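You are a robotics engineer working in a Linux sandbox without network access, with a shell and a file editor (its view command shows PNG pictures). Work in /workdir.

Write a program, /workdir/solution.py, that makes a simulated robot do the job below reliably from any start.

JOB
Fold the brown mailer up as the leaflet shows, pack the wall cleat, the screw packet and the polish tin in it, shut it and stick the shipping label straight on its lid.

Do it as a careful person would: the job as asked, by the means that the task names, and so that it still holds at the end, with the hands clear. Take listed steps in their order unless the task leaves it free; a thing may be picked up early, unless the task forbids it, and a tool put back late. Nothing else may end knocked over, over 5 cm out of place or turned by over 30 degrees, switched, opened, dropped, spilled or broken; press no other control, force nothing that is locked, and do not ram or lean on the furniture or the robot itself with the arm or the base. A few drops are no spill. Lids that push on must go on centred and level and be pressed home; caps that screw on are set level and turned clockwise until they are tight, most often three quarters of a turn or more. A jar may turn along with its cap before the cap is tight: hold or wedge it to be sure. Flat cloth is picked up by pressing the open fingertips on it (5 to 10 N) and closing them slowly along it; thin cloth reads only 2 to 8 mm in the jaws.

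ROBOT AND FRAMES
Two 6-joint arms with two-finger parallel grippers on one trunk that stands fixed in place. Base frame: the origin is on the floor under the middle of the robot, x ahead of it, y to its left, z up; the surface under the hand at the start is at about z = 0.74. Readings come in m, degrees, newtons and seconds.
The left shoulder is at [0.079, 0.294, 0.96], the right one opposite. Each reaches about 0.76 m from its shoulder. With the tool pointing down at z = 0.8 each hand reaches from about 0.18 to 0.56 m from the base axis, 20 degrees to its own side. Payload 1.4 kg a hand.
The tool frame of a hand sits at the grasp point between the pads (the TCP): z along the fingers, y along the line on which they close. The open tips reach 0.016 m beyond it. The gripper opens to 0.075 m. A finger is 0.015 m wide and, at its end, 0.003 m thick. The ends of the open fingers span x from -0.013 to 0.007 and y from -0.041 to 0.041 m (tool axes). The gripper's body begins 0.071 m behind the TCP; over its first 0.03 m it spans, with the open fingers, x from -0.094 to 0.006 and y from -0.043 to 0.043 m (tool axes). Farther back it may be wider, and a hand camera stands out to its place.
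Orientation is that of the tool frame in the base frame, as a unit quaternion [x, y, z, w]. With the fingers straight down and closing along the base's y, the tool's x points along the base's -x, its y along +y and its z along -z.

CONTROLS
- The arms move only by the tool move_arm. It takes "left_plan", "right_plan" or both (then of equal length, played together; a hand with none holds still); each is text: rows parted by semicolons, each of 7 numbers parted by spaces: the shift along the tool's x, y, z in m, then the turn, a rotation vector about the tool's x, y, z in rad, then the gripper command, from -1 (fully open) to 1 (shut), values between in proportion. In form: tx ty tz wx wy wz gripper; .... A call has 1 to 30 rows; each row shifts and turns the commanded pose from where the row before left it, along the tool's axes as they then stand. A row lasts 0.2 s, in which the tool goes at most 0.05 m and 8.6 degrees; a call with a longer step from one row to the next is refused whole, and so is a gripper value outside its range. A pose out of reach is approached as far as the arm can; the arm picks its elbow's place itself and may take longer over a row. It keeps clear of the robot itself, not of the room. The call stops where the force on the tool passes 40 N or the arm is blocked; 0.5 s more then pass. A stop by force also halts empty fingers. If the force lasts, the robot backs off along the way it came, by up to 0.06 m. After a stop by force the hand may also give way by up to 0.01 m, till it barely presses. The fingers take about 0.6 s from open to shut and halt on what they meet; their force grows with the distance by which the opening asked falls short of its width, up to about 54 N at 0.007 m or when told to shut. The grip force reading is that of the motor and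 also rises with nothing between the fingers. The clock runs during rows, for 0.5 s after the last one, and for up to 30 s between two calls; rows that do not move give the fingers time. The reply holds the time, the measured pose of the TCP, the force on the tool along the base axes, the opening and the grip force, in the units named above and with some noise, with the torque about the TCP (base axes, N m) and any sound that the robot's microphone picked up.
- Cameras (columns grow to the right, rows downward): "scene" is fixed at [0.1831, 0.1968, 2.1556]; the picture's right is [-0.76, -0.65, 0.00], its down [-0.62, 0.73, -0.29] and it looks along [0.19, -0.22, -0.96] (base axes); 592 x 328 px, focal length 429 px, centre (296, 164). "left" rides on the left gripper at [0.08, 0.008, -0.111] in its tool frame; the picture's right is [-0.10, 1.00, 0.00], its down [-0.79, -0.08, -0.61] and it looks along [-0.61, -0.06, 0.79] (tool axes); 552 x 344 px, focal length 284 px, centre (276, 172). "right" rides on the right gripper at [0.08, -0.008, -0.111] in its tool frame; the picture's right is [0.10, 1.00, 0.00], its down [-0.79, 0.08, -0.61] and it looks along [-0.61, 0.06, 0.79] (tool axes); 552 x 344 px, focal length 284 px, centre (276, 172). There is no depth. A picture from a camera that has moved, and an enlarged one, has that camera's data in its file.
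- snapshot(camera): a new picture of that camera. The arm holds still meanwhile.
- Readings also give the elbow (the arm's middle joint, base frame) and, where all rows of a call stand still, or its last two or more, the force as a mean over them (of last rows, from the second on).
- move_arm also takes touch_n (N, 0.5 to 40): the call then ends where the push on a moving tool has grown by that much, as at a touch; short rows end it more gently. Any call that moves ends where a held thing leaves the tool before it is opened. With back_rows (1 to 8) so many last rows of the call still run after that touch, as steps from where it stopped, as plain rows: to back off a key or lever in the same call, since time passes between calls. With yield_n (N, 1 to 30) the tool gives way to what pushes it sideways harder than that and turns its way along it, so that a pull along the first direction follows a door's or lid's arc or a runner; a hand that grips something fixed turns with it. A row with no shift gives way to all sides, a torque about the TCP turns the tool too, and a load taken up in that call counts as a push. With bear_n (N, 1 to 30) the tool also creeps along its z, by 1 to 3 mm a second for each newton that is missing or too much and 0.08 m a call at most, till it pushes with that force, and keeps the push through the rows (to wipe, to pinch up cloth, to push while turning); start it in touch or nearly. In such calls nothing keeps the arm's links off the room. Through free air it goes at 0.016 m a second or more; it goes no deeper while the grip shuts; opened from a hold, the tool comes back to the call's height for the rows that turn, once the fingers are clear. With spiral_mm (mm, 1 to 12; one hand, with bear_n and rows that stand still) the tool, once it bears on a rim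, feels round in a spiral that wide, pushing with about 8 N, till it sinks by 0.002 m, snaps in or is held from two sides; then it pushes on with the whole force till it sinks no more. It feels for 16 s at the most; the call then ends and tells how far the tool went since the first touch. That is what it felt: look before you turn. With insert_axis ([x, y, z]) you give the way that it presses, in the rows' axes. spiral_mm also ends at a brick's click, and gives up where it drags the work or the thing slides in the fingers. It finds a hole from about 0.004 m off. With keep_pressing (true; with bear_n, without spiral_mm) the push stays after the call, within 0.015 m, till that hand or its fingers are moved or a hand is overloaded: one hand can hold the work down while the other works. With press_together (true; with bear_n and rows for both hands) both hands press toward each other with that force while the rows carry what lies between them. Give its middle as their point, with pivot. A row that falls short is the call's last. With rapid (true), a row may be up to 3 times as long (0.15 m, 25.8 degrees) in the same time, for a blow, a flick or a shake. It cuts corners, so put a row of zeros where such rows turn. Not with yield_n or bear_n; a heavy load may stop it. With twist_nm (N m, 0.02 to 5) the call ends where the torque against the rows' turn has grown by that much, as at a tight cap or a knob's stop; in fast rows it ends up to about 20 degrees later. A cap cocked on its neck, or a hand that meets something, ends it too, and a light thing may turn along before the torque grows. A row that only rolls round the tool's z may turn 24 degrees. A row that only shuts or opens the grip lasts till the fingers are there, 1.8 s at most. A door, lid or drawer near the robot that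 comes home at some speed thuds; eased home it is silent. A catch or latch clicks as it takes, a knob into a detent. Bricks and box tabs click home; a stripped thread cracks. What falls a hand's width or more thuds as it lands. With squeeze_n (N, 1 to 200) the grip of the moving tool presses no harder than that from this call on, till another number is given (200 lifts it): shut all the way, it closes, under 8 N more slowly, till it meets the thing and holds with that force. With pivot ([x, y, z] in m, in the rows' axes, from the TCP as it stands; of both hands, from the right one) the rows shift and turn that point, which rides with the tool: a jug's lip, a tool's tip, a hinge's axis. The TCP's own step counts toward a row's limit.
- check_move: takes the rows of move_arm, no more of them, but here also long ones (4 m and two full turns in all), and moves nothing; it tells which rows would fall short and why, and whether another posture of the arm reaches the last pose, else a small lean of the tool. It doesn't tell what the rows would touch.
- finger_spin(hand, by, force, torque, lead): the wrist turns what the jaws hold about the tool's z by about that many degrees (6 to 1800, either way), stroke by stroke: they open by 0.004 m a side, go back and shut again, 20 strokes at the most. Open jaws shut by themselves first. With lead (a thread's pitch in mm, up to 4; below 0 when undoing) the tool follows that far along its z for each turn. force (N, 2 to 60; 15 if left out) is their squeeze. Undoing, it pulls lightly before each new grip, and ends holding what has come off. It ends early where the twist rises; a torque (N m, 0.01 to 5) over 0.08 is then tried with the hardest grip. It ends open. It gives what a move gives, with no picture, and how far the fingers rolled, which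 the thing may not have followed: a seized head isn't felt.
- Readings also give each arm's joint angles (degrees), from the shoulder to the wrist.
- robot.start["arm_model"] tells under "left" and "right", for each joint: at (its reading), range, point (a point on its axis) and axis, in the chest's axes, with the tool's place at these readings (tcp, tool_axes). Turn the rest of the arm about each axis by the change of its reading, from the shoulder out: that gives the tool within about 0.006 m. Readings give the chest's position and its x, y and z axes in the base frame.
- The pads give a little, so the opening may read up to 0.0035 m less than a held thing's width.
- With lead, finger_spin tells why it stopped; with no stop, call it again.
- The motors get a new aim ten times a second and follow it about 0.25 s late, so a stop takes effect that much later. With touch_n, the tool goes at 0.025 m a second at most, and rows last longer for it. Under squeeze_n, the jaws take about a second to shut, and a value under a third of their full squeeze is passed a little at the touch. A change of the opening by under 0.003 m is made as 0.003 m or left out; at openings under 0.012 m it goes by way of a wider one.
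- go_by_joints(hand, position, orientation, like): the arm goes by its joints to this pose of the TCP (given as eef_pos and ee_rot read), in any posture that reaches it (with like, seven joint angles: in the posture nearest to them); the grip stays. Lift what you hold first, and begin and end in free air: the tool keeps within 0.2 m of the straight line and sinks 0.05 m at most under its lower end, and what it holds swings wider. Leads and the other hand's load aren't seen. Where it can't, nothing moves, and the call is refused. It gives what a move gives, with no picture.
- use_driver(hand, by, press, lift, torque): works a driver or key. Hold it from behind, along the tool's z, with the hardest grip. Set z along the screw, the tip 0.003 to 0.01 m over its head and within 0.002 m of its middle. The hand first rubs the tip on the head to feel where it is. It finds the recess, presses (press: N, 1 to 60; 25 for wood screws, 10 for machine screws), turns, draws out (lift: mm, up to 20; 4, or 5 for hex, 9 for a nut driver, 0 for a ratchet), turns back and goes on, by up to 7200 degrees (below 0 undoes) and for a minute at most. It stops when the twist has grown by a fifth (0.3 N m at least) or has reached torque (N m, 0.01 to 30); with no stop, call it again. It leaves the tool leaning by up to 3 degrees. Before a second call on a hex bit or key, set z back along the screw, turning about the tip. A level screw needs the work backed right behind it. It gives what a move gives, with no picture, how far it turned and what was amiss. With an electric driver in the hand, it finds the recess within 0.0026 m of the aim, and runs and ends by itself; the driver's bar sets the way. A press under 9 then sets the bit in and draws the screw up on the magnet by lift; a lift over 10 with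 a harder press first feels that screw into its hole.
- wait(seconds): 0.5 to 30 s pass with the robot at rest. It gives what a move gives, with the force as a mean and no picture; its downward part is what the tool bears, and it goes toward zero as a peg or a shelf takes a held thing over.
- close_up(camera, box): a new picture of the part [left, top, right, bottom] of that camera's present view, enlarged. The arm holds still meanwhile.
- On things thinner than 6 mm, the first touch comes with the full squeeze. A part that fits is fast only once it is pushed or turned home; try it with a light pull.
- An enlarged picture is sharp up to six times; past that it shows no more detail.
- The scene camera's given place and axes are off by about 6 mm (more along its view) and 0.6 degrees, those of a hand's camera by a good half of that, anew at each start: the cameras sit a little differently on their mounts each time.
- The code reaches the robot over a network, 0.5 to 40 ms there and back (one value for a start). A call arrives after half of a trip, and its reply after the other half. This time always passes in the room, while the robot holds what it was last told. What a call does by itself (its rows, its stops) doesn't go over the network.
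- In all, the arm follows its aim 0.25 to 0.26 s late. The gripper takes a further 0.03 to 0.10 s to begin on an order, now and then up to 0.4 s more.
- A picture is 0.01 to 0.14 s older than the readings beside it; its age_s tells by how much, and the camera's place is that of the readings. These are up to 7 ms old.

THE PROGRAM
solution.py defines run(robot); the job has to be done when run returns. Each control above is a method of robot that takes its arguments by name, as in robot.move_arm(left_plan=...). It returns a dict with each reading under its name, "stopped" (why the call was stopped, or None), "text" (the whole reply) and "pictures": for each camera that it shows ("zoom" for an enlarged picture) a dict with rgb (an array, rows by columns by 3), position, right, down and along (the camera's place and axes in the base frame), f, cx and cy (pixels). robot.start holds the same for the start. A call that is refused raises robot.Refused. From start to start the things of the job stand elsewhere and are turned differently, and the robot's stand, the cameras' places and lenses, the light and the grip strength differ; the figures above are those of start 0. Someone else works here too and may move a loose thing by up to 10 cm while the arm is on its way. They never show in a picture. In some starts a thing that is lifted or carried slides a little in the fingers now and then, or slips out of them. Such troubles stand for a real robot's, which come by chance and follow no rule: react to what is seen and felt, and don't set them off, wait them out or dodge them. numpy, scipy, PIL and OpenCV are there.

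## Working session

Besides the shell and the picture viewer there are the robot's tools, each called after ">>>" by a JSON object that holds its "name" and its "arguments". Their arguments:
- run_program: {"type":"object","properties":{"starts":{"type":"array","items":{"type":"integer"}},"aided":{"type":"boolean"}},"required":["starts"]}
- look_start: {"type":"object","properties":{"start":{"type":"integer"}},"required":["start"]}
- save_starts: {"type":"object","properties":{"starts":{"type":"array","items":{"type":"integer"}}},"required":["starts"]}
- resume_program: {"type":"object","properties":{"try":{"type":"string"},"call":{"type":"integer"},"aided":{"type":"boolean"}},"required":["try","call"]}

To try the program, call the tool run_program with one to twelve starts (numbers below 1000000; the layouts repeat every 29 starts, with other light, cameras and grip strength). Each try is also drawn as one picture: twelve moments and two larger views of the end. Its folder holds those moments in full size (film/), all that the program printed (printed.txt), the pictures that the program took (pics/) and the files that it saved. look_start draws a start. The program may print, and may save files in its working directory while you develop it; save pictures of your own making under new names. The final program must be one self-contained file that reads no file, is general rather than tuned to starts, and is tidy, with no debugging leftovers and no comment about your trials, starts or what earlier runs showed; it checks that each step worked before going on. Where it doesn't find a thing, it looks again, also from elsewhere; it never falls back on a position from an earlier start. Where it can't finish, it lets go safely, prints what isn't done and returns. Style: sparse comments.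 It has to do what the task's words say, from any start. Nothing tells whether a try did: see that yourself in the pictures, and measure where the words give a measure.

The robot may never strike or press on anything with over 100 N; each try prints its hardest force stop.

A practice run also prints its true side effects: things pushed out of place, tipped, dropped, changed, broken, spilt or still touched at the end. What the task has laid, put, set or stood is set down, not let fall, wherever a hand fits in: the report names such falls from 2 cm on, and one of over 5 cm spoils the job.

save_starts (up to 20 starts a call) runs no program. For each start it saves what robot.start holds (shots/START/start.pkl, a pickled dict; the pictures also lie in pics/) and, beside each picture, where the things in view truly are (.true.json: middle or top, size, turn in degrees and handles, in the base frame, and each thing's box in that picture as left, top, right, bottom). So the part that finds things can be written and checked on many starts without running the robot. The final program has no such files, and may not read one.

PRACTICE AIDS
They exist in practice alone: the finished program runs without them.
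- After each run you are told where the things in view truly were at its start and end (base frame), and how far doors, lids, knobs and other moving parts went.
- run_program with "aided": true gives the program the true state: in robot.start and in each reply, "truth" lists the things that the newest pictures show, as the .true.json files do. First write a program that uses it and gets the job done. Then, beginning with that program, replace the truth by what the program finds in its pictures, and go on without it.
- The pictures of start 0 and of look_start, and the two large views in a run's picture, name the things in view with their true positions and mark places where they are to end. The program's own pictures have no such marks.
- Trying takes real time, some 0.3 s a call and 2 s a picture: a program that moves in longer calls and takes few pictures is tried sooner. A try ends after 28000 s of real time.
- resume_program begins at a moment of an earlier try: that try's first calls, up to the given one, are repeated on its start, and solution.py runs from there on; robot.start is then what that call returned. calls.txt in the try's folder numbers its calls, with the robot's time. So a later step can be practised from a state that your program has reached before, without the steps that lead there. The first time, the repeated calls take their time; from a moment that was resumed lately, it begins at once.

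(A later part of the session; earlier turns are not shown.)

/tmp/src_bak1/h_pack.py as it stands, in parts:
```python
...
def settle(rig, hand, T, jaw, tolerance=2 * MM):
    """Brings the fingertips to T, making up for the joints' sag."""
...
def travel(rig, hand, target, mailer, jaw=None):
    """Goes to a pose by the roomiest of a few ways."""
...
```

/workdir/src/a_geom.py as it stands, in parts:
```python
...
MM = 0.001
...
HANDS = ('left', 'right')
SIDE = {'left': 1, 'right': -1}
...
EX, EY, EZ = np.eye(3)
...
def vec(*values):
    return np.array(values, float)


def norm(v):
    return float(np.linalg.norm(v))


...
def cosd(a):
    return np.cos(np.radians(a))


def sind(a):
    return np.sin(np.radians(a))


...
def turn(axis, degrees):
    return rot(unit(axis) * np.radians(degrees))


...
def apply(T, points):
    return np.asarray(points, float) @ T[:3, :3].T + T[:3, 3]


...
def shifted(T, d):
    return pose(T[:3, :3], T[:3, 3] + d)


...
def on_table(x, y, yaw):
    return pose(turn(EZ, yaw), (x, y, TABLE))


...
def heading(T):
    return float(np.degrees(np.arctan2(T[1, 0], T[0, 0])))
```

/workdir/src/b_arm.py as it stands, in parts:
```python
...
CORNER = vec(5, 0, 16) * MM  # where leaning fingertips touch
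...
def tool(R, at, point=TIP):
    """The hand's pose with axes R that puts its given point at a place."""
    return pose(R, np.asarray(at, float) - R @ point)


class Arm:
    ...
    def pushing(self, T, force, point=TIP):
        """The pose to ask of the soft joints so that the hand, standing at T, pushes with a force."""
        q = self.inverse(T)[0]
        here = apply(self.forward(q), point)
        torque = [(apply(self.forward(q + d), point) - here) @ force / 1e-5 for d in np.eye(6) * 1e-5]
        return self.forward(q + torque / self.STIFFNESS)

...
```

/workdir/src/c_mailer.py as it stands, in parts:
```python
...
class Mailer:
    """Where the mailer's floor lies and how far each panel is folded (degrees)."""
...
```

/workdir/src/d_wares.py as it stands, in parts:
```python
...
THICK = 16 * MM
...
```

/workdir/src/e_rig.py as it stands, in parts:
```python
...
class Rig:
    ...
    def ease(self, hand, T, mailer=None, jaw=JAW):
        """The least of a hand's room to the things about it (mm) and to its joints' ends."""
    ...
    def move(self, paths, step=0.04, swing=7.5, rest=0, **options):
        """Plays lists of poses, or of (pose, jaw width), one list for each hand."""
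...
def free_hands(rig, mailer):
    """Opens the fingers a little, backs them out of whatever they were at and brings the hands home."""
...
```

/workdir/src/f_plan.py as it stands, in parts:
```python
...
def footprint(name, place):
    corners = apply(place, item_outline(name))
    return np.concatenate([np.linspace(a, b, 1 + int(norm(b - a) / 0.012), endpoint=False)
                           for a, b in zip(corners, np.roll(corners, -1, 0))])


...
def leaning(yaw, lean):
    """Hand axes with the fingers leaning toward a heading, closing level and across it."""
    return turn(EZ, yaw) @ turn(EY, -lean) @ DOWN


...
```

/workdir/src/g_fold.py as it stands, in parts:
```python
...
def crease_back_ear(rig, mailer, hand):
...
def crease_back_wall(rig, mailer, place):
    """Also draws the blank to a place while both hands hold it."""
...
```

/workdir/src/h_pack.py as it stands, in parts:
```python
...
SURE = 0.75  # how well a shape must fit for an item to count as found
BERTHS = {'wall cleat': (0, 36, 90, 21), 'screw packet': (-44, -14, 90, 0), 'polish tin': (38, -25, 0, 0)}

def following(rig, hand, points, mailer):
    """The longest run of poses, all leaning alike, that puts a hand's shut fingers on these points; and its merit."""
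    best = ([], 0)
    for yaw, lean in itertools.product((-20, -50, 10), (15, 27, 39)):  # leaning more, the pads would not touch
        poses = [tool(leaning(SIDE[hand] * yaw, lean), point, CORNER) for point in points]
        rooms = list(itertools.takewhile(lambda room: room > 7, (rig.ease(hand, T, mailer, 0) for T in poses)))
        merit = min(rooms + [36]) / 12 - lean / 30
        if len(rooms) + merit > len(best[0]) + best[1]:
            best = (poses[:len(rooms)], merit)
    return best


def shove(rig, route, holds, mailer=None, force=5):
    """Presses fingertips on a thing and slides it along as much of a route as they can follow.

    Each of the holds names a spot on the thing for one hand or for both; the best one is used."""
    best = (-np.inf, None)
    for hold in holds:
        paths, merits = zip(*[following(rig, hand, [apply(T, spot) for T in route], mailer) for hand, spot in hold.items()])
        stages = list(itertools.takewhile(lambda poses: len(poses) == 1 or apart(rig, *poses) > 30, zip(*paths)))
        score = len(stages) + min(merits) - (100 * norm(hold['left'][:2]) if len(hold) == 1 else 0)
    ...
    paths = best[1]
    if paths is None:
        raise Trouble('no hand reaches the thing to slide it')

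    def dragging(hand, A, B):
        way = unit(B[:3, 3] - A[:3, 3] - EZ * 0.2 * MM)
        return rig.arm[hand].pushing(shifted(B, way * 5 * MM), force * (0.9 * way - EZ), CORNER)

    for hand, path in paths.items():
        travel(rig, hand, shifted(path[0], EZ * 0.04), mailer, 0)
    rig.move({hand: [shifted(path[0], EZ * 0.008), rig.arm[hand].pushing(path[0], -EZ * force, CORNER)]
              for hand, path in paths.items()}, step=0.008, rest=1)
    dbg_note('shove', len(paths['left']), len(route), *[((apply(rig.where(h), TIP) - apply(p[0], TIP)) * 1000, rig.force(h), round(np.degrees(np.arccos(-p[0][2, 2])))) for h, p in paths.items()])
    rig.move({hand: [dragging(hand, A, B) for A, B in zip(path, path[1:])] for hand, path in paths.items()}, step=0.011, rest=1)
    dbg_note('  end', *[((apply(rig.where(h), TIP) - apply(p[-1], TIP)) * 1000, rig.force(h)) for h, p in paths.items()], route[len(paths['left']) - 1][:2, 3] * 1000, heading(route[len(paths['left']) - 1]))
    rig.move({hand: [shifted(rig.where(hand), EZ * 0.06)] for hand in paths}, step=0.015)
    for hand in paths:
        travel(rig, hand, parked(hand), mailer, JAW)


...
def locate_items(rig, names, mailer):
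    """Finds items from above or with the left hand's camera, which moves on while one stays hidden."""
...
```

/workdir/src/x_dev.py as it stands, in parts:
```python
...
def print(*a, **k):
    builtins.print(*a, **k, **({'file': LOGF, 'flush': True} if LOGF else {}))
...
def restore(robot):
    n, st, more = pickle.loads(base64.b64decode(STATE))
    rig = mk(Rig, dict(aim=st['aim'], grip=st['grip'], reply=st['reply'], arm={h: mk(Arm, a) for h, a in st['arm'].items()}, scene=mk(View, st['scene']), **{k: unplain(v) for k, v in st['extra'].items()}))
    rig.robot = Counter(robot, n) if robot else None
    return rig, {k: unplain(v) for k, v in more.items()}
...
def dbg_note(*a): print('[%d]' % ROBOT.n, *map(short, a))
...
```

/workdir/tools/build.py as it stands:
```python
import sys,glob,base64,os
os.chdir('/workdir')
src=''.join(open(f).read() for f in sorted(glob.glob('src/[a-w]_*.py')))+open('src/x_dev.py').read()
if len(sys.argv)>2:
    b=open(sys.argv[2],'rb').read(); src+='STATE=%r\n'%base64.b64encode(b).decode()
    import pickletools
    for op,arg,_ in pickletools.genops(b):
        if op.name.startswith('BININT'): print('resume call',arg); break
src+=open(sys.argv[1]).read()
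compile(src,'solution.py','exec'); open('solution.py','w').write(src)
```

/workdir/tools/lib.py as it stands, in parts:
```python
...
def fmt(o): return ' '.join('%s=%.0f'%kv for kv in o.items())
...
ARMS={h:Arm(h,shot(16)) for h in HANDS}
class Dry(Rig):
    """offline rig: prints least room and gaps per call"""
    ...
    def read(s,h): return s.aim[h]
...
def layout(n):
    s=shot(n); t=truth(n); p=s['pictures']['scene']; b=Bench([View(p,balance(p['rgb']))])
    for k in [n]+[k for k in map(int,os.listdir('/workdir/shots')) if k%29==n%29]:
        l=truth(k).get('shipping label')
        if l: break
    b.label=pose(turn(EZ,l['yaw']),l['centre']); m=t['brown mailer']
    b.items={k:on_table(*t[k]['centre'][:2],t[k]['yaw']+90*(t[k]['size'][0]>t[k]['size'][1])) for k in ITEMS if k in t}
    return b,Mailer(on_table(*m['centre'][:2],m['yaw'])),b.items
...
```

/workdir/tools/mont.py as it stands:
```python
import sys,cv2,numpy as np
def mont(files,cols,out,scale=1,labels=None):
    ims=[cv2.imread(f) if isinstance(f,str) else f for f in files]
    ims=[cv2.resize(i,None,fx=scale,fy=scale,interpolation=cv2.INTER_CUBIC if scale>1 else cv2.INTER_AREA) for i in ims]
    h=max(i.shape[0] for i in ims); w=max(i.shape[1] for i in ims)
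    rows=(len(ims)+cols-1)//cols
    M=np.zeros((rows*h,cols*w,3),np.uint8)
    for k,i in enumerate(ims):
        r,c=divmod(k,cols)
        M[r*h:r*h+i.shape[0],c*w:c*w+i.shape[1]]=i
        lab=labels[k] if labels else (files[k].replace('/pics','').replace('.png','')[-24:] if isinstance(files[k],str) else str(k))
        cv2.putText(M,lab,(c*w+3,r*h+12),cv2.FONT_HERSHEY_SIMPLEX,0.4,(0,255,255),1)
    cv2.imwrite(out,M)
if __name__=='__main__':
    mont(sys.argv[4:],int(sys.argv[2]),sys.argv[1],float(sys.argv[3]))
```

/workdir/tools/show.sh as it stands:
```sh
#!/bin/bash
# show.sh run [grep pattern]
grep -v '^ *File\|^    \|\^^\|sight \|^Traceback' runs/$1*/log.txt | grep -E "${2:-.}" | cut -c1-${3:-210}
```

```bash
cd /workdir && cat src/j_label.py src/f_calib.py; ls runs/075_start6 runs/075_start5
```

```text
# ---------------------------------------------------------------- labelling

LABEL_SPOT = pose(None, vec(20, 0, 69.5) * MM)
FOLD = -16.7  # where the label's free end bends (mm from its middle)


class Pinch:
    """How the right hand holds the label's near end: its roll and sideways lean, and how deep the jaws take it (mm)."""

    def __init__(self, roll, lean):
        self.roll, self.lean, self.depth = roll, lean, 15

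    def at(self, frame, slope, y, z, off=0):
        """The pose with the fingers sloping down toward a label's far end, their tips off mm above a place."""
        R = frame[:3, :3] @ turn(EX, 90 - slope) @ turn(EY, self.lean) @ turn(EZ, self.roll) @ axes(-EZ, -EY)
        place = vec(np.clip(0.8 * self.lean, -28, 28), y + off * sind(slope), z + off * cosd(slope))
        return tool(R, apply(frame, place * MM))

    def lifting(self, label, slope):
        """Poses and jaw widths with which the lower finger lifts the label's free end until the jaws hold it."""
        wide = min((self.depth * sind(slope) + 10) / max(cosd(slope), 0.3) + 2, 72)
        bias, path = 3 * cosd(slope), []
        for angle, jaw, off in [(0, wide, -12), (0, wide, 0)] + [
                (slope * t, np.interp(t, (0.4, 1), (wide, 12)), bias) for t in np.linspace(0.125, 1, 8)] + [
                (slope, jaw, 0.8 * bias) for jaw in (8, 4, 0)]:
            y, z = vec(FOLD, 0) + (50 + FOLD) * vec(-cosd(angle), sind(angle)) + self.depth * vec(cosd(slope), -sind(slope))
            path.append((self.at(label, slope, y, z, off + jaw / 2), jaw * MM))
        return path

    def bowed(self, frame, slope, share):
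        """The pose that holds the label with its far end down, from flat (0) to just touching (1)."""
        low, free = vec(50 - FOLD, 0) + (50 + FOLD - self.depth) * vec(cosd(slope), sind(slope)), 100 - self.depth
        angle = np.interp(share, (0, 1), (np.degrees(np.arctan2(low[1], low[0])) + 2, hanging(slope)))
        reach = np.interp(share, (0, 0.5, 1), (norm(low), 0.3 * norm(low) + 0.7 * free, free))
        return self.at(frame, slope, 50 - reach * cosd(angle), reach * sind(angle))

    def leaving(self, frame, slope):
        return [self.at(frame, slope, y, z) for y, z in ((-42, 13), (-56, 10), (-70, 14), (-80, 45))]


def hanging(slope):
    return slope + 6 * cosd(slope)


def thumb(rig, frame, right):
    """The roomiest pose in which the left hand holds the laid label down beside the right hand, and its room."""
    options = [tool(leaning(yaw, lean), apply(frame, vec(x, 28, 0) * MM), CORNER)
               for yaw in range(-120, 1, 20) for lean in (25, 40) for x in (0, -20, 20)]
    rooms = [min(rig.ease('left', T, None, 0), apart(rig, T, right) - 10, 30) for T in options]
    return options[int(np.argmax(rooms))], max(rooms)


def plan_label(rig, label, box):
    """Chooses the pinch, the slopes to take and to lay the label at, its frame on the lid and the box's place."""
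    def room(T, jaw, spare=0):
        return min(rig.ease('right', T, None, jaw) + spare, 3 * rig.arm['right'].room(T))

    takes = []
    for roll, lean, slope in itertools.product((90, -90), (0, 20, -20, -40, -60), (35, 45, 55, 65, 75, 85)):
        pinch = Pinch(roll, lean)
        least = min(*[room(T, jaw, 12) for T, jaw in pinch.lifting(label, slope)[::3]],
                    room(shifted(pinch.bowed(label, slope, 1), EZ * 0.05), 0))
        if least > 9:
            takes.append((abs(slope - 42) + abs(lean) / 2 + 3 * max(22 - least, 0), pinch, slope))
    places = [(0, box)] + [(25 + abs(yaw + 90) / 4 + 100 * abs(y), on_table(x, box[1, 3] + y, yaw))
                           for x in (0.38, 0.43) for y in (0, -0.05) for yaw in (-90, -70, -50, -110)]
    lays = [(cost + abs(slope - 45) + flip / 4, slope, LABEL_SPOT @ pose(turn(EZ, flip)), place)
            for cost, place in places for slope in (45, 55, 65, 75) for flip in (0, 180)]
    for (_, pinch, take), (_, lay, spot, place) in sorted(itertools.product(takes, lays), key=lambda p: p[0][0] + p[1][0]):
        frame = place @ spot
        low = pinch.bowed(frame, lay, 0)
        poses = [low, shifted(pinch.bowed(frame, lay, 1), EZ * 0.05)] + pinch.leaving(frame, lay)
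        if all(room(T, 0.008) > 20 for T in poses) and thumb(rig, frame, low)[1] > 15:
            return pinch, take, lay, spot, place
    raise Trouble('the right hand cannot reach the label')


def take_label(rig, label, pinch, slope):
    """Peels the label off its feeder."""
    path = pinch.lifting(label, slope)
    first, jaw = path[0]
    travel(rig, 'right', shifted(first, EZ * 0.04 - first[:3, 2] * 0.04), None, jaw)
    rig.go('right', shifted(first, -first[:3, 2] * 0.025), step=0.02, rest=1)
    extra = settle(rig, 'right', first, jaw, 1.5 * MM)
    dbg_label(rig, 'ready', label)
    for part in (path[1:6], path[6:10], path[10:]):
        rig.go('right', *[(shifted(T, extra), jaw) for T, jaw in part], step=0.003, rest=2)
    dbg_label(rig, 'pinched', label)
    rig.go('right', *[shifted(pinch.bowed(label, slope, share), extra) for share in (0.25, 0.5, 0.75, 1)], step=0.004, rest=1)
    rig.go('right', shifted(rig.goal('right'), EZ * 0.05), step=0.015)


def label_in_hand(rig, pinch, slope, frame):
    """The label's pose as it hangs from the right hand over a frame, or None where it is not seen."""
    hand, nominal = rig.where('right'), pinch.bowed(frame, slope, 1)
    R = frame[:3, :3] @ turn(EX, -hanging(slope))
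    guess = hand @ inv(nominal) @ tool(R, apply(frame, EY * 0.05), EY * 0.05)
    for look in (lambda: rig.zoom(apply(guess, flat(rectangle(LABEL))), 0.04), lambda: rig.look('left')):
        label, share = fit_label([look()], guess, vec(0.008, 0.012, 0.0015, 0.04, 0.02, 0.06), (14, 8, 4, 2, 1.5))
        dbg_note('in hand', round(share, 2), gap(guess, label)[:3] * 1000, np.degrees(gap(guess, label)[3:]))
        if share > 0.55:
            return label
    return None


def lay_label(rig, pinch, slope, frame):
    """Rolls the held label on to the lid from its far edge, holds it down and slides the fingers out."""
    hover = shifted(pinch.bowed(frame, slope, 1), EZ * 0.02)
    travel(rig, 'right', shifted(hover, EZ * 0.03))
    extra = settle(rig, 'right', hover, 0, MM)
    label, aim = label_in_hand(rig, pinch, slope, frame), frame
    if label is not None:
        held = inv(rig.where('right')) @ label
        pinch.depth = np.clip(50 + apply(inv(held), TIP)[1] / MM, 8, 30)
        lands = inv(frame) @ pinch.bowed(frame, slope, 1) @ held
        R = turn(EZ, -heading(lands))
        aim = frame @ tool(R, EY * 0.05, apply(lands, EY * 0.05) * (1, 1, 0))
        dbg_note('aim', pinch.depth, gap(frame, aim)[:3] * 1000, np.degrees(gap(frame, aim)[3:]))
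    extra = settle(rig, 'right', shifted(pinch.bowed(aim, slope, 1), EZ * 0.012), 0, MM)
    rig.go('right', *[shifted(pinch.bowed(aim, slope, share), extra) for share in np.linspace(1, 0, 7)], step=0.004, rest=1)
    dbg_label(rig, 'laid', frame)
    T, _ = thumb(rig, frame, rig.where('right'))
    travel(rig, 'left', shifted(T, EZ * 0.02 - T[:3, 2] * 0.04), None, 0)
    rig.go('left', shifted(T, EZ * 0.012), step=0.015)
    rig.go('left', rig.arm['left'].pushing(T, -EZ * 6), step=0.005, rest=3)
    dbg_note('thumb', apply(inv(frame), apply(rig.where('left'), TIP)) * 1000, rig.force('left'))
    rig.go('right', (rig.goal('right'), 0.008), rest=3)
    rig.go('right', *[shifted(T, extra) for T in pinch.leaving(aim, slope)], step=0.004, rest=1)
    dbg_label(rig, 'left', frame)
    rig.go('left', shifted(T, EZ * 0.03), step=0.01)
    travel(rig, 'right', parked('right'), None, JAW)


def smooth_label(rig, frame):
    """Presses the label down all over."""
    R = leaning(-50, 20)
    spots = [tool(R, apply(frame, vec(x * side, y, 0) * MM), CORNER) for y, side in ((33, 1), (0, -1), (-36, 1)) for x in (-30, 0, 30)]
    travel(rig, 'left', shifted(spots[0], EZ * 0.03), None, 0)
    for T in spots:
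        above = shifted(T, EZ * 0.012)
        rig.go('left', above, rig.arm['left'].pushing(T, -EZ * 7), step=0.008, rest=2)
        dbg_note('press', apply(inv(frame), apply(rig.where('left'), TIP)) * 1000, rig.force('left'))
        rig.go('left', above, step=0.01)
    rig.go('left', shifted(rig.goal('left'), EZ * 0.04))
    travel(rig, 'left', parked('left'), None, JAW)


# ---------------------------------------------------------------- getting one's bearings

def on_feeder(rig, guess):
    """Fits the label to a close view of where it should lie; also the share of its edges that fit."""
    view = rig.zoom(apply(guess, flat(rectangle(LABEL))), 0.03)
    return fit_label([view], guess, vec(0.01, 0.01, 1e-4, 1e-4, 1e-4, 0.1), (14, 8, 4, 2, 1.5))


def locate_label(rig):
    """Finds the label on its feeder; the right hand steps out of the camera's way if need be."""
    best = (None, 0)
    for aside in (vec(0, 0, 0), vec(-0.04, 0.15, 0.03), vec(0.02, 0.33, 0.05)):
        rig.go('right', shifted(parked('right'), aside), rest=1)
        best = max(best, on_feeder(rig, find_label(rig.look('scene'), rig.bench)[0]), key=lambda fit: fit[1])
        dbg_note('label', best[1], best[0] is not None and (best[0][:2, 3] * 1000, heading(best[0])))
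        if best[1] > 0.8:
            break
    rig.go('right', parked('right'))
    if best[1] < 0.55:
        raise Trouble('the label is not to be seen')
    return best[0]


def survey(rig):
    """Finds the blank; returns it with the scene camera's pose relative to it, and that pose's information."""
    for aside in (vec(0, 0, 0), vec(-0.05, 0.02, 0.08)):
        rig.move({hand: [shifted(parked(hand), aside * (1, SIDE[hand], 1))] for hand in HANDS}, rest=1)
        view = rig.look('scene')
        mailer, score = find_mailer(view, Mailer(on_table(0.45, 0, 0)), range(-180, 180, 3))
        close = rig.zoom(rim_points(mailer))
        close.T = fit_flat([view], mailer, (5, 3, 2))[0]
        T, info, count = fit_flat([close], mailer, (6, 3, 2, 2))
        dbg_note('survey', score, count)
        if score > 0.4 and count > 150:
            return mailer, inv(mailer.place) @ T, info
    raise Trouble('the flat mailer is not to be seen')


def weigh(info, play):
    """Whitening matrix for a pose measured with this information and some play."""
    covariance = np.linalg.inv(info + np.eye(6) * 1e-3) + np.diag(np.square(play))
    return np.linalg.cholesky(np.linalg.inv(covariance)).T


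def sight_poses(hand, centre):
    s = SIDE[hand]
    for x, y, z, yaw, out, lean in ((0.00, 0.12, 0.15, 0, 0, 0), (0.00, 0.13, 0.07, -60, 0, -20),
                                    (0.06, 0.04, 0.10, -90, 25, 0), (-0.03, 0.02, 0.08, -40, 10, 25),
                                    (0.04, -0.03, 0.12, -45, 40, 0), (0.12, 0.10, 0.08, -10, 30, -20),
                                    (0.02, 0.10, 0.09, 35, 10, 0), (0.00, 0.06, 0.17, -20, 15, 10)):
        R = turn(EZ, s * yaw) @ turn(EY, -out) @ turn(EX, s * lean) @ DOWN
        yield tool(R, (centre[0] + x, centre[1] + s * y, TABLE + z))


def sightings(rig, hand, mailer):
    """Looks at the blank from several postures: joint readings with the camera's pose, and where the fingertips show."""
    arm, shots, tips = rig.arm[hand], [], []
    centre = np.clip(mailer.at(0, 60)[:2] - (0.05, 0), (0.33, -0.12), (0.38, 0.06))
    for target in sight_poses(hand, centre):
        if rig.ease(hand, target) < 20:
            continue
        rig.go(hand, target, rest=2)
        view = rig.look(hand)
        T, info, count = fit_flat([view], mailer, (30, 20, 12, 6, 3, 2))
        spots = fingertips(view, view.hand)
        dbg_note('sight', hand, count, spots is not None)
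        if spots is not None:
            tips.append((spots - view.centre) / view.f)
        if count > 50:
            shots.append((arm.inverse(view.read)[0], inv(mailer.place) @ T, weigh(info, [1.2 * MM] * 3 + [0.005] * 3)))
    rig.go(hand, parked(hand))
    return shots, tips


def calibrate(rig):
    """Fits joint offsets and camera mounts to pictures of the flat blank; returns it and whether all agrees."""
    mailer, scene, scene_info = survey(rig)
    shots, tips = zip(*[sightings(rig, hand, mailer) for hand in HANDS])
    scene_weight = weigh(scene_info, [0.2 * MM] * 3 + [0.0002] * 3)
    spread = np.r_[np.tile([0.03] * 6 + [0.003] * 3 + [0.005] * 3 + [0.002], 2), [0.006] * 3 + [0.008] * 3, [0.05] * 3]

    def take(x):
        for arm, part in zip(rig.arm.values(), (x[:13], x[13:26])):
            arm.offset, arm.mount, arm.lift = part[:6].copy(), nudge(part[6:12]), part[12]
        rig.scene.T = rig.scene.given @ nudge(x[26:32])
        return mailer.place @ nudge(vec(x[32], x[33], 0, 0, 0, x[34]))

    def misfit(x):
        place = take(x)
        r = [x / spread, scene_weight @ gap(place @ scene, rig.scene.T)]
        for arm, taken, spots in zip(rig.arm.values(), shots, tips):
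            for q, seen, weight in taken:
                camera = shifted(arm.forward(q + arm.offset), EZ * arm.lift) @ arm.camera @ arm.mount
                r.append(weight @ gap(place @ seen, camera))
            if spots:
                d = apply(inv(arm.camera @ arm.mount), vec((5.5, -38.3, 15.5), (5.5, 38.3, 15.5)) * MM)
                r.append(((d[:, :2] / d[:, 2:] - np.median(spots, 0)) / 0.001).ravel())
        return np.concatenate(r)

    fit = least_squares(misfit, np.zeros(len(spread)), x_scale=spread, loss='soft_l1', f_scale=2)
    place = take(fit.x)
    mailer = observe(rig, Mailer(place))
    dbg_note('calib', [len(s) for s in shots], np.sqrt(np.mean(fit.fun ** 2)).round(2), np.degrees(fit.x[:6]), np.degrees(fit.x[13:19]), fit.x[6:9] * 1000, fit.x[19:22] * 1000, fit.x[[12, 25]] * 1000, gap(place, mailer.place) * 1000)
    return mailer, min(map(len, shots)) >= 4 and norm(gap(place, mailer.place)[:3]) < 4 * MM
runs/075_start5:
calls.txt
ck_1.pkl
film
film.png
log.pkl
log.txt
pics
printed.txt
solution.py

runs/075_start6:
calls.txt
ck_1.pkl
film
film.png
log.pkl
log.txt
pics
printed.txt
solution.py
```

View /workdir/runs/075_start6/film.png

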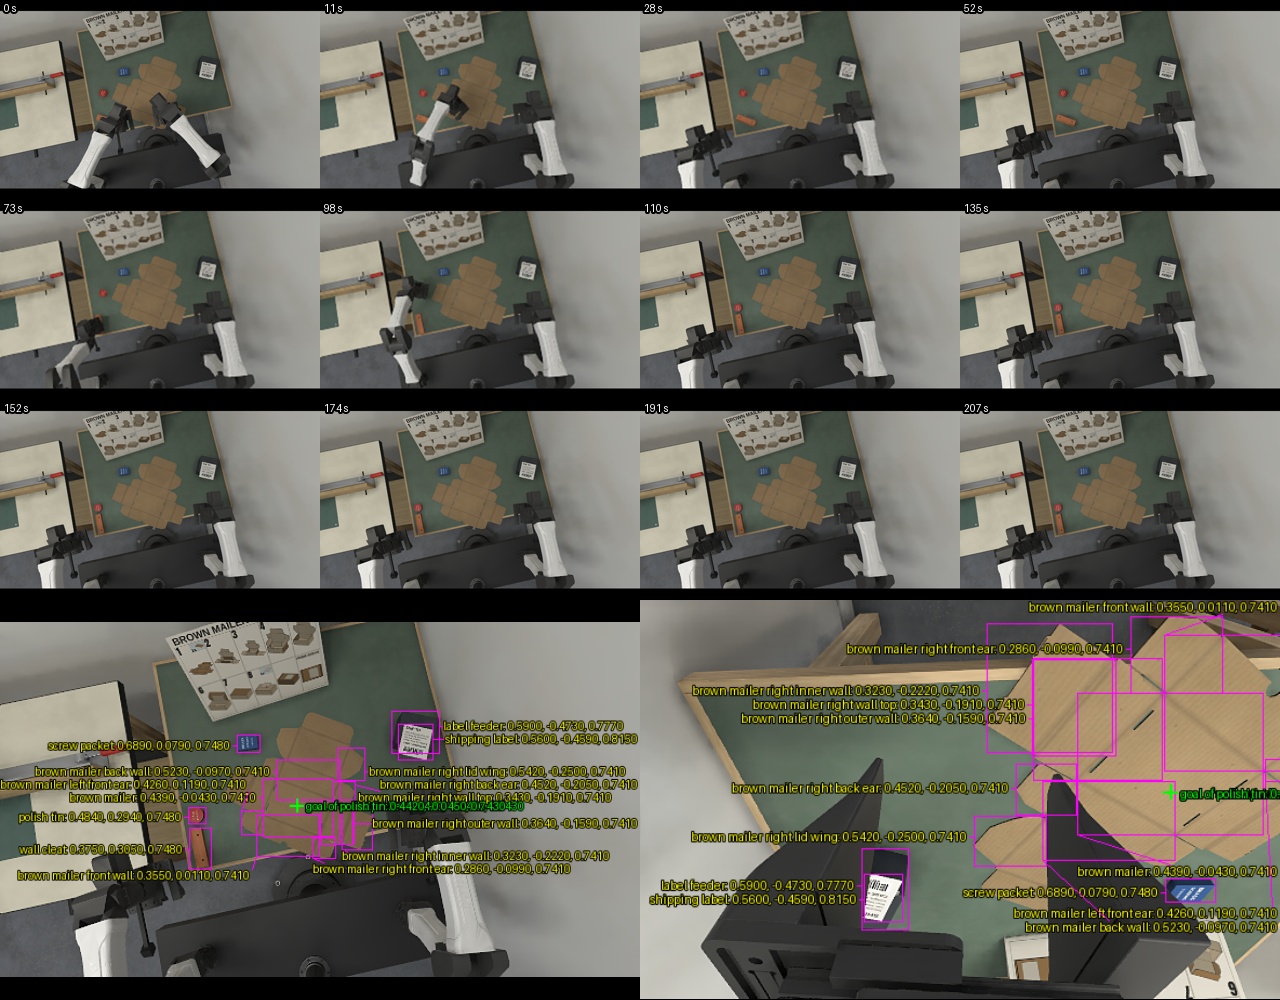

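```bash
cd /workdir && tools/show.sh 075_start6 | sed -n 1,60p; cat src/d_wares.py; sed -n '/class Bench/,/^def /p' src/d_*.py | head -70
```

```text
[5] label 0.99 [ 553.7 -458.7] -115.4
[9] survey 0.89 389
[44] seen [444.8 -47.7] -123.5 0.85 | (439 -43 -123 0) 
[44] calib [8, 8] 0.65 [-0.1 -0.5  0.5 -2.7 -1.6  0.3] [-2.1 -0.8  1.  -1.1 -2.8  0.8] [-2.3 -3.2 -0.1] [-1.2 -3.4  1.8] [-0.3 -0.4] [-0. -0.  0.  0.  0.  0.]
CK 1 44 t 49.3
[47]    cleat 0.91 [390.5 256.1] 147 | [388. 258. 748.] 148.0
[47]   packet 0.88 [694.1  72.4] 173 | [686.  80. 748.] -4.0
[47]   sh tin 0.84 [582.1 237.9] 168 | [572. 244. 748.] -33.0
[48] seen [444.8 -47.7] -123.5 0.86 | (439 -43 -123 0) 
[48] stage wall cleat [380. 302.]
[50]    cleat 0.94 [396.3 254.4] 147 | [388. 258. 748.] 148.0
[52] low [-4.4  0.9  0.4] [-4.8 -0.2  8. ]
[53] held 43.1
[58] set [0.5 0.1 1.8] [-0.8 -0.4  2.4]
[63]    cleat 0.92 [379.9 302.3] 90 | [375. 305. 748.] 91.0
[63]   packet 0.89 [694.   72.3] 172 | [686.  80. 748.] -4.0
[63]   sh tin 0.84 [582.1 237.9] 168 | [572. 244. 748.] -33.0
[64] seen [444.8 -47.7] -123.5 0.86 | (439 -43 -123 0) 
[64] stage polish tin [490. 292.]
[66]   sh tin 0.92 [580.9 236.6] 52 | [572. 244. 748.] -33.0
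[68] low [-4.5  0.6 -0. ] [-9.6  1.1  6. ]
[69] held 50.9
[73] set [-0.7 -1.5  3.1] [-0.2  0.   1.4]
[78]    cleat 0.93 [379.7 303.2] 91 | [375. 305. 748.] 91.0
[78]   packet 0.88 [694.1  72.4] 173 | [686.  80. 748.] -4.0
[78]   sh tin 0.86 [494.9 289.2] 73 | [484. 294. 748.] -3.0
[79] seen [444.8 -47.7] -123.5 0.86 | (439 -43 -123 0) 
[79] stage screw packet [-120.  200.    0.]
[81] shove 12 12 [-6.9  3.2 -6.6] [-7.2  2.5  6.5] 39
[83]   end [-22.5  10.4 -16.7] [ 4.1 -1.4 -1.3] [574.1 272.4] 172.6
[84] tight travel left 19.4
[88]    cleat 0.93 [379.6 304.2] 90 | [375. 305. 748.] 91.0
[88]   packet 0.88 [697.5  71.5] 173 | [689.  79. 748.] -5.0
[88]   sh tin 0.86 [487.  292.7] 96 | [484. 294. 748.] -3.0
[89] seen [444.8 -47.7] -123.5 0.87 | (439 -43 -123 0) 
[89] stage screw packet [-140.  180.    0.]
Looking again, as no hand reaches the thing to slide it
[92]    cleat 0.93 [379.4 304.3] 91 | [375. 305. 748.] 91.0
[92]   packet 0.89 [697.3  71.5] 172 | [689.  79. 748.] -5.0
[92]   sh tin 0.85 [487.1 292.9] 96 | [484. 294. 748.] -3.0
[93] seen [444.8 -47.6] -123.5 0.86 | (439 -43 -123 0) 
[93] stage screw packet [-140.  180.    0.]
Looking again, as no hand reaches the thing to slide it
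[96]    cleat 0.93 [380.5 304.2] 91 | [375. 305. 748.] 91.0
[96]   packet 0.89 [697.3  71.3] 172 | [689.  79. 748.] -5.0
[96]   sh tin 0.85 [487.2 292.7] 92 | [484. 294. 748.] -3.0
[97] seen [444.9 -47.7] -123.5 0.87 | (439 -43 -123 0) 
[97] stage screw packet [-140.  180.    0.]
Looking again, as no hand reaches the thing to slide it
[100]    cleat 0.93 [380.  304.2] 91 | [375. 305. 748.] 91.0
[100]   packet 0.89 [697.5  71.4] 172 | [689.  79. 748.] -5.0
[100]   sh tin 0.84 [487.2 292.7] 100 | [484. 294. 748.] -3.0
[101] seen [444.8 -47.7] -123.5 0.86 | (439 -43 -123 0) 
[101] stage screw packet [-140.  180.    0.]
Looking again, as no hand reaches the thing to slide it
[104]    cleat 0.93 [380.  304.1] 91 | [375. 305. 748.] 91.0
[104]   packet 0.89 [697.3  71.3] 172 | [689.  79. 748.] -5.0
[104]   sh tin 0.84 [487.  292.2] 97 | [484. 294. 748.] -3.0
[105] seen [444.8 -47.7] -123.5 0.85 | (439 -43 -123 0) 
[105] stage screw packet [-140.  180.    0.]


ITEMS = {'wall cleat': (44, 130), 'screw packet': (48, 70), 'polish tin': (52, 52)}
THICK = 16 * MM


def item_outline(name):
    """Corners of an item's foot; x runs across its narrow side."""
    a, b = vec(*ITEMS[name]) * MM / 2
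    if a == b:
        return np.array([(a * cosd(t), a * sind(t), 0) for t in range(0, 360, 15)])
    return vec((a, b, 0), (-a, b, 0), (-a, -b, 0), (a, -b, 0))


def item_mask(view, name):
    warm, yellow = view.warm, view.yellow
    mask = {'wall cleat': (warm > 0.27) & (yellow > 0.3 * warm) & (yellow < 0.85 * warm),
            'screw packet': yellow < -0.18,
            'polish tin': (warm > 0.35) & (yellow < 0.25 * warm)}[name].astype(np.uint8)
    kernel = np.ones((3, 3), np.uint8)
    return cv2.morphologyEx(cv2.morphologyEx(mask, cv2.MORPH_CLOSE, kernel), cv2.MORPH_OPEN, kernel)


def hull(points):
    return cv2.convexHull(np.float32(points))[:, 0]


def find_item(view, name, bench):
    """The pose of an item that lies flat on the table and how well its shape fits (0 to 1), or None."""
    foot = item_outline(name)
    corners = np.vstack([foot, foot + EZ * THICK])
    area = cv2.contourArea(np.float32(foot[:, :2]))
    best = (None, 0)
    for contour in cv2.findContours(item_mask(view, name), cv2.RETR_EXTERNAL, cv2.CHAIN_APPROX_NONE)[0]:
        pixels = hull(contour[:, 0] + 0.5)
        if len(pixels) < 4 or view.rays(pixels)[:, 2].max() > -0.1:
            continue
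        ground = np.float32(view.on_level(pixels, TABLE + THICK / 2)[:, :2])
        if not 0.6 < cv2.contourArea(ground) / area < 2.2:
            continue
        centre, (w, h), yaw = cv2.minAreaRect(ground)
        rim = np.concatenate([np.linspace(a, b, 1 + int(norm(b - a) / 2), endpoint=False)
                              for a, b in zip(pixels, np.roll(pixels, -1, 0))])

        def placed(x):
            return pose(turn(EZ, x[2]), (x[0] * MM, x[1] * MM, TABLE))

        def misfit(x):
            shape = hull(view.project(apply(placed(x), corners)))
            return [cv2.pointPolygonTest(shape, (float(u), float(v)), True) - 0.5 for u, v in rim]

        x = vec(centre[0] / MM, centre[1] / MM, yaw + 90 * (w > h))
        x += least_squares(lambda d: misfit(x + d - 100), np.full(3, 100.0), diff_step=1e-3, loss='soft_l1').x - 100
        shape = hull(view.project(apply(placed(x), corners)))
        common = cv2.intersectConvexConvex(shape, pixels)[0]
        overlap = common / (cv2.contourArea(shape) + cv2.contourArea(pixels) - common)
        if overlap > best[1] and bench.holds(placed(x)):
            best = (placed(x), overlap)
    return best
class Bench:
    """The free part of the table, up to the leaflet's foot, and the label on its feeder."""

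    def __init__(self, views):
        step, low = 5 * MM, vec(0.1, -0.95)
        ground = grid(low, (1.15, 0.75), step, TABLE)
        mat, paper = np.zeros(ground.shape[:2], bool), np.ones(ground.shape[:2], bool)
        for view in views:
            pixels = view.project(ground)
            mat |= view.sample(view.green, pixels, 0) > 0.07
            paper &= (view.sample(view.light, pixels, 0) > 1.35 * MAT.mean()) & (view.sample(view.warm, pixels, 1) < 0.08)
        mat = cv2.morphologyEx(np.uint8(mat), cv2.MORPH_OPEN, np.ones((3, 3), np.uint8))
        x, y = ground[..., 0], ground[..., 1]
        mat &= np.abs(y - (y * mat).sum() / (mat.sum() + 1)) < 0.65
        xs, ys = x[0, mat.sum(0) > 15], y[mat.sum(1) > 15, 0]
        if len(xs) < 50 or len(ys) < 50:
            raise Trouble('the table is not to be seen')
        self.front, self.right, self.left = xs[0], ys[0], ys[-1]
        paper &= (x > self.front + 0.35) & (x < xs[-1]) & (y > self.right + 0.02) & (y < self.left - 0.02)
        count, parts, stats, _ = cv2.connectedComponentsWithStats(np.uint8(paper))
        self.back = x[parts == 1 + stats[1:, cv2.CC_STAT_AREA].argmax()].min() if count > 1 else xs[-1]
        self.label, self.items = None, {}

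    def holds(self, place):
        return self.front - 0.02 < place[0, 3] < self.back + 0.2 and self.right < place[1, 3] < self.left + 0.02

    def clearance(self, centres, radii):
        """The least room between spheres and the feeder, the leaflet and what stands on either side of the table."""
        x, y, z = centres.T
        rooms = [self.back + 0.35 * (z - TABLE) - x, y - self.right + 0.025,
                 np.max([self.left + 0.05 - y, self.front - 0.02 - x, z - np.where(x > 0.55, 1.0, 0.89)], 0)]
        if self.label is not None:
            p = apply(inv(self.label), centres)
            rooms.append(np.hypot(distance_to(FEEDER, p[:, :2]), p[:, 2].clip(0)))
        return (np.min(rooms, 0) - radii).min()
```

```bash
cd /workdir && cat > /tmp/a.py <<'E'
exec(open('/workdir/tools/lib.py').read())
print(np.degrees(ARMS['left'].limits)); print(ARMS['left'].base)
rig=Dry()
for roll in (0,45,90,-90,120,-120,180):
  out=[]
  for lean in (10,20,27,33,39,45):
    best=0
    for r in np.arange(0.5,0.76,0.002):
        R=leaning(-20,lean)@turn(EZ,roll)
        T=tool(R,ARMS['left'].base*(1,1,0)+vec(r*cosd(-20),r*sind(-20),0.756))
        if rig.ease('left',T,None,0)>7: best=r
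    out.append(round(best*1000))
  print(roll,out)
for n in range(29):
    b,m,items=layout(n)
    print(n,[ (k[-5:],round(norm(v[:2,3]-ARMS['left'].base[:2])*1000)) for k,v in items.items() if norm(v[:2,3]-ARMS['left'].base[:2])>0.57], round(heading(m.place)))
E
python3 /tmp/a.py
```

```text
[[-148.  173.]
 [ -88.  118.]
 [   2.  175.]
 [ -88.   88.]
 [   2.  178.]
 [-118.  118.]]
[0.1 0.3 1. ]
0 [530, 576, 608, 634, 658, 682]
45 [542, 588, 618, 644, 668, 690]
90 [572, 616, 646, 670, 692, 712]
-90 [572, 616, 646, 670, 692, 712]
120 [548, 554, 550, 538, 522, 500]
-120 [548, 554, 550, 538, 522, 500]
180 [0, 0, 0, 0, 0, 0]
0 [] -73
1 [] -125
2 [('acket', 578)] -107
3 [] -63
4 [] -84
5 [] 80
6 [('acket', 664)] -123
7 [] -108
8 [('acket', 607)] 131
9 [] -97
10 [('acket', 598)] -122
11 [] 62
12 [] -82
13 [('acket', 580)] -102
14 [] -116
15 [] 156
16 [('acket', 575)] -86
17 [('acket', 647), ('h tin', 609)] -98
18 [] -113
19 [] -119
20 [] -95
21 [] -105
22 [] -14
23 [] -80
24 [] -69
25 [] -90
26 [('h tin', 657)] -86
27 [('acket', 609)] -111
28 [] -74
```

```bash
cd /workdir && python3 - <<'E'
import re
p='src/h_pack.py'; s=open(p).read()
old=s[s.index("    for hand, path in paths.items():\n        travel(rig, hand, shifted(path[0], EZ * 0.04), mailer, 0)"):s.index("    dbg_note('shove'")]
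new='''    extra = {}
    for hand, path in paths.items():
        travel(rig, hand, shifted(path[0], EZ * 0.04), mailer, 0)
        extra[hand] = settle(rig, hand, shifted(path[0], EZ * 0.008), 0)
    rig.move({hand: [shifted(T, extra[hand]) for T in (path[0], rig.arm[hand].pushing(path[0], -EZ * force, CORNER))]
              for hand, path in paths.items()}, step=0.005, rest=1)
'''
s=s.replace(old,new)
s=s.replace("return rig.arm[hand].pushing(shifted(B, way * 5 * MM), force * (0.9 * way - EZ), CORNER)","return shifted(rig.arm[hand].pushing(shifted(B, way * 5 * MM), force * (0.9 * way - EZ), CORNER), EZ * extra[hand][2])")
s=s.replace("def shove(rig, route, holds, mailer=None, force=5):","def shove(rig, route, holds, mailer=None, force=4):")
s=s.replace("round(np.degrees(np.arccos(-p[0][2, 2]))))","round(np.degrees(np.arccos(-p[0][2, 2]))), extra[h] * 1000)")
open(p,'w').write(s)
E
cat > src/x2.py <<'E'
def run(robot):
    global following
    rig, st = restore(robot); m = st['mailer']
    name = 'screw packet'
    for roll, lean, share in ((90, 39, 0), (90, 33, 0.2), (45, 39, 0.3), (0, 39, 0.3)):
        locate_items(rig, [name], m)
        place = rig.bench.items[name]
        def following(rig, hand, points, mailer):
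            return [tool(leaning(-20, lean) @ turn(EZ, roll), p, CORNER * (roll < 60, 1, 1) ) for p in points], 0
        route = [shifted(place, vec(-0.008, 0.008, 0) * k) for k in range(4)]
        spots = footprint(name, np.eye(4)); k = np.argmin(np.linalg.norm(apply(place, spots) - rig.arm['left'].base, axis=1))
        print('TRY', roll, lean)
        try: shove(rig, route, [{'left': spots[k] * share + EZ * THICK}], m)
        except Trouble as t: print(t); free_hands(rig, m)
    locate_items(rig, [name], m)
E
python3 tools/build.py src/x2.py runs/075_start6/ck_1.pkl
```

```text
resume call 44
```

>>> {"name": "resume_program", "arguments": {"try": "075_start6", "call": 44, "aided": true}}

```text
start 6: the program ran to its end; ended at 116 s after 39 calls; force stops 0; side effects: none; picture: runs/076_start6/film.png
truly, at the start (base frame, m): brown mailer middle [0.439, -0.043, 0.741], turned -123.0 degrees; wall cleat middle [0.388, 0.258, 0.748], turned 148.0 degrees; brown mailer inside top [0.442, -0.045, 0.743], turned -123.0 degrees; screw packet middle [0.686, 0.08, 0.748], turned -4.0 degrees; polish tin middle [0.572, 0.244, 0.748], turned -33.0 degrees; shipping label middle [0.56, -0.459, 0.815], turned -115.0 degrees; brown mailer front wall middle [0.355, 0.011, 0.741], turned to 0.0 degrees (shut 90.0, open 0.0); brown mailer left front ear middle [0.426, 0.119, 0.741], turned to -0.0 degrees (shut 90.0, open 0.0); brown mailer right front ear middle [0.286, -0.099, 0.741], turned to -0.0 degrees (shut 90.0, open 0.0); brown mailer right outer wall middle [0.364, -0.159, 0.741], turned to 0.0 degrees (shut 90.0, open 0.0); brown mailer right wall top middle [0.343, -0.191, 0.741], turned to 0.0 degrees (shut 90.0, open 0.0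); brown mailer right inner wall middle [0.323, -0.222, 0.741], turned to 0.0 degrees (shut 90.0, open 0.0); brown mailer left outer wall middle [0.514, 0.073, 0.741], turned to 0.0 degrees (shut 90.0, open 0.0); brown mailer right back ear middle [0.452, -0.205, 0.741], turned to 0.0 degrees (shut 90.0, open 0.0); brown mailer left wall top middle [0.534, 0.105, 0.741], turned to 0.0 degrees (shut 90.0, open 0.0); brown mailer left inner wall middle [0.554, 0.136, 0.741], turned to 0.0 degrees (shut 90.0, open 0.0)
truly, at the end (base frame, m): brown mailer middle [0.406, -0.049, 0.741], turned -110.0 degrees; wall cleat middle [0.388, 0.258, 0.748], turned 148.0 degrees; brown mailer inside top [0.409, -0.05, 0.743], turned -110.0 degrees; screw packet middle [0.565, 0.2, 0.748], turned 8.0 degrees; polish tin middle [0.567, 0.262, 0.748], turned -46.0 degrees; shipping label middle [0.56, -0.459, 0.815], turned -115.0 degrees; brown mailer right inner wall middle [0.333, -0.249, 0.742], turned to -0.0 degrees (shut 90.0, open 0.0); brown mailer right wall top middle [0.346, -0.214, 0.742], turned to -0.0 degrees (shut 90.0, open 0.0); brown mailer right outer wall middle [0.359, -0.179, 0.742], turned to 0.0 degrees (shut 90.0, open 0.0); brown mailer right front ear middle [0.269, -0.137, 0.742], turned to 0.0 degrees (shut 90.0, open 0.0); brown mailer right back ear middle [0.455, -0.204, 0.742], turned to 0.0 degrees (shut 90.0, open 0.0); brown mailer left front ear middle [0.357, 0.106, 0.742], turned to 0.0 degrees (shut 90.0, open 0.0); brown mailer left inner wall middle [0.478, 0.152, 0.742], turned to -0.0 degrees (shut 90.0, open 0.0); brown mailer left wall top middle [0.465, 0.116, 0.742], turned to -0.0 degrees (shut 90.0, open 0.0); brown mailer right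 lid wing middle [0.553, -0.228, 0.742], turned to 0.0 degrees (shut 90.0, open 0.0); brown mailer front wall middle [0.312, -0.015, 0.741], turned to 0.0 degrees (shut 90.0, open 0.0)
truly, parts that move: brown mailer front wall turns from 90 (shut) to 0 (open) degrees: 0 at the start, 0 to 0 on the way, 0 at the end; brown mailer left front ear turns from 90 (shut) to 0 (open) degrees: -0 at the start, -0 to -0 on the way, 0 at the end; brown mailer right front ear turns from 90 (shut) to 0 (open) degrees: -0 at the start, -0 to -0 on the way, 0 at the end; brown mailer right outer wall turns from 90 (shut) to 0 (open) degrees: 0 at the start, 0 to 0 on the way, 0 at the end; brown mailer right wall top turns from 90 (shut) to 0 (open) degrees: 0 at the start, 0 to 0 on the way, -0 at the end; brown mailer right inner wall turns from 90 (shut) to 0 (open) degrees: 0 at the start, 0 to 0 on the way, -0 at the end; brown mailer left outer wall turns from 90 (shut) to 0 (open) degrees: 0 at the start, 0 to 0 on the way, 0 at the end; brown mailer right back ear turns from 90 (shut) to 0 (open) degrees: 0 at the start, 0 to 0 on the way, 0 at the end
```

```bash
cd /workdir && tools/show.sh 076_start6
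```

```text
[47]   packet 0.89 [694.1  72.3] 172 | [686.  80. 748.] -4.0
TRY 90 39
[50] shove 4 4 [ 0.3  1.5 -0.6] [ 2.8 -1.7  7.6] 39 [0. 0. 0.]
[51]   end [ 0.5  7.2 -1.1] [ 5.5 -3.7  4.7] [670.1  96.3] 172.0
[56]   packet 0.90 [661.6 104.7] 175 | [653. 112. 748.] -4.0
TRY 90 33
[59] shove 4 4 [-0.6  0.8 -1.1] [0.5 0.2 7.8] 33 [0. 0. 0.]
[60]   end [ 0.6  6.5 -1.8] [ 4.6 -4.   4.5] [637.6 128.7] 175.1
[65]   packet 0.90 [631.4 135.6] 173 | [622. 142. 748.] -3.0
TRY 45 39
[68] shove 4 4 [-1.3  1.  -1. ] [-4.9  1.4  8.4] 39 [0. 0. 0.]
[69]   end [ 0.3  6.1 -1.4] [ 5.3 -3.   3.3] [607.4 159.6] 173.2
[74]   packet 0.92 [601.6 166.6] 2 | [593. 172. 748.] 3.0
TRY 0 39
[77] shove 4 4 [-2.2  0.5 -1.6] [-0.3 -1.   7.8] 39 [0. 0. 0.]
[78]   end [-0.4  5.  -1.9] [ 4.  -3.2  4.9] [577.6 190.6] 1.87
[83]   packet 0.92 [574.3 194.6] 6 | [565. 200. 748.] 8.0
```

```bash
cd /workdir && python3 - <<'E'
p='src/h_pack.py'; s=open(p).read()
s=s.replace('''    for yaw, lean in itertools.product((-20, -50, 10), (15, 27, 39)):  # leaning more, the pads would not touch
        poses = [tool(leaning(SIDE[hand] * yaw, lean), point, CORNER) for point in points]
''','''    for yaw, (lean, roll) in itertools.product((-20, -50, 10), PRESSES):
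        poses = [tool(leaning(SIDE[hand] * yaw, lean) @ turn(EZ, SIDE[hand] * roll), point, CORNER) for point in points]
''')
s=s.replace("merit = min(rooms + [36]) / 12 - lean / 30","merit = min(rooms + [36]) / 12 - lean / 30 - abs(roll) / 90")
s=s.replace("BERTHS = {","PRESSES = ((15, 0), (27, 0), (39, 0), (39, 90))  # lean and roll; leaning more, the pads would not touch\nBERTHS = {")
open(p,'w').write(s)
E
cat > /tmp/a.py <<'E'
exec(open('/workdir/tools/lib.py').read())
for dx,dy,da in [(0,0,0),(25,0,0),(-25,0,0),(0,25,0),(0,-25,0),(0,0,8),(0,0,-8),(-20,20,8),(-20,-20,-8),(20,20,-8),(20,-20,8),(40,0,0),(-35,0,0)]:
    m=Mailer(on_table(0.365+dx*MM,dy*MM,-90+da)); rig=Dry(quiet=True)
    for h in HANDS: crease_back_ear(rig,m,h)
    w=dict(rig.worst); rig.worst={}
    crease_back_wall(rig,m,on_table(0.365,0,-90))
    print(dx,dy,da,fmt(w),'|',fmt(rig.worst))
E
python3 /tmp/a.py
```

```text
0 0 0 r:room=13 r:table=19 r:body=119 arms=56 l:room=13 l:table=19 l:body=119 | r:room=13 r:table=38 r:body=22 arms=107 l:room=13 l:table=36 l:body=60
25 0 0 r:room=5 r:table=17 r:body=123 arms=55 l:room=5 l:table=17 l:body=123 | r:room=13 r:table=38 r:body=22 arms=109 l:room=13 l:table=36 l:body=60
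-25 0 0 r:room=13 r:table=20 r:body=114 arms=56 l:room=13 l:table=20 l:body=114 | r:room=13 r:table=38 r:body=22 arms=105 l:room=13 l:table=36 l:body=60
0 25 0 r:room=12 r:table=18 r:body=118 arms=56 l:room=13 l:table=19 l:body=116 | r:room=13 r:table=38 r:body=22 arms=104 l:room=13 l:table=36 l:body=60
0 -25 0 r:room=13 r:table=19 r:body=116 arms=56 l:room=12 l:table=18 l:body=118 | r:room=13 r:table=38 r:body=22 arms=109 l:room=13 l:table=36 l:body=60
0 0 8 r:room=9 r:table=18 r:body=123 arms=55 l:room=13 l:table=19 l:body=116 | r:room=13 r:table=38 r:body=22 arms=110 l:room=13 l:table=36 l:body=60
0 0 -8 r:room=13 r:table=19 r:body=116 arms=55 l:room=8 l:table=18 l:body=123 | r:room=13 r:table=38 r:body=22 arms=99 l:room=13 l:table=36 l:body=60
-20 20 8 r:room=13 r:table=18 r:body=111 arms=55 l:room=13 l:table=21 l:body=107 | r:room=13 r:table=38 r:body=22 arms=110 l:room=13 l:table=36 l:body=60
-20 -20 -8 r:room=13 r:table=21 r:body=107 arms=55 l:room=13 l:table=18 l:body=111 | r:room=13 r:table=38 r:body=22 arms=100 l:room=13 l:table=36 l:body=60
20 20 -8 r:room=13 r:table=18 r:body=120 arms=55 l:room=-3 l:table=17 l:body=125 | r:room=13 r:table=38 r:body=22 arms=99 l:room=13 l:table=36 l:body=60
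20 -20 8 r:room=-3 r:table=17 r:body=125 arms=55 l:room=13 l:table=18 l:body=120 | r:room=12 r:table=38 r:body=22 arms=110 l:room=13 l:table=36 l:body=60
40 0 0 r:room=-5 r:table=17 r:body=124 arms=55 l:room=-5 l:table=17 l:body=124 | r:room=9 r:table=38 r:body=22 arms=110 l:room=13 l:table=36 l:body=60
-35 0 0 r:room=13 r:table=20 r:body=107 arms=57 l:room=13 l:table=20 l:body=107 | r:room=13 r:table=38 r:body=22 arms=104 l:room=13 l:table=36 l:body=60
```

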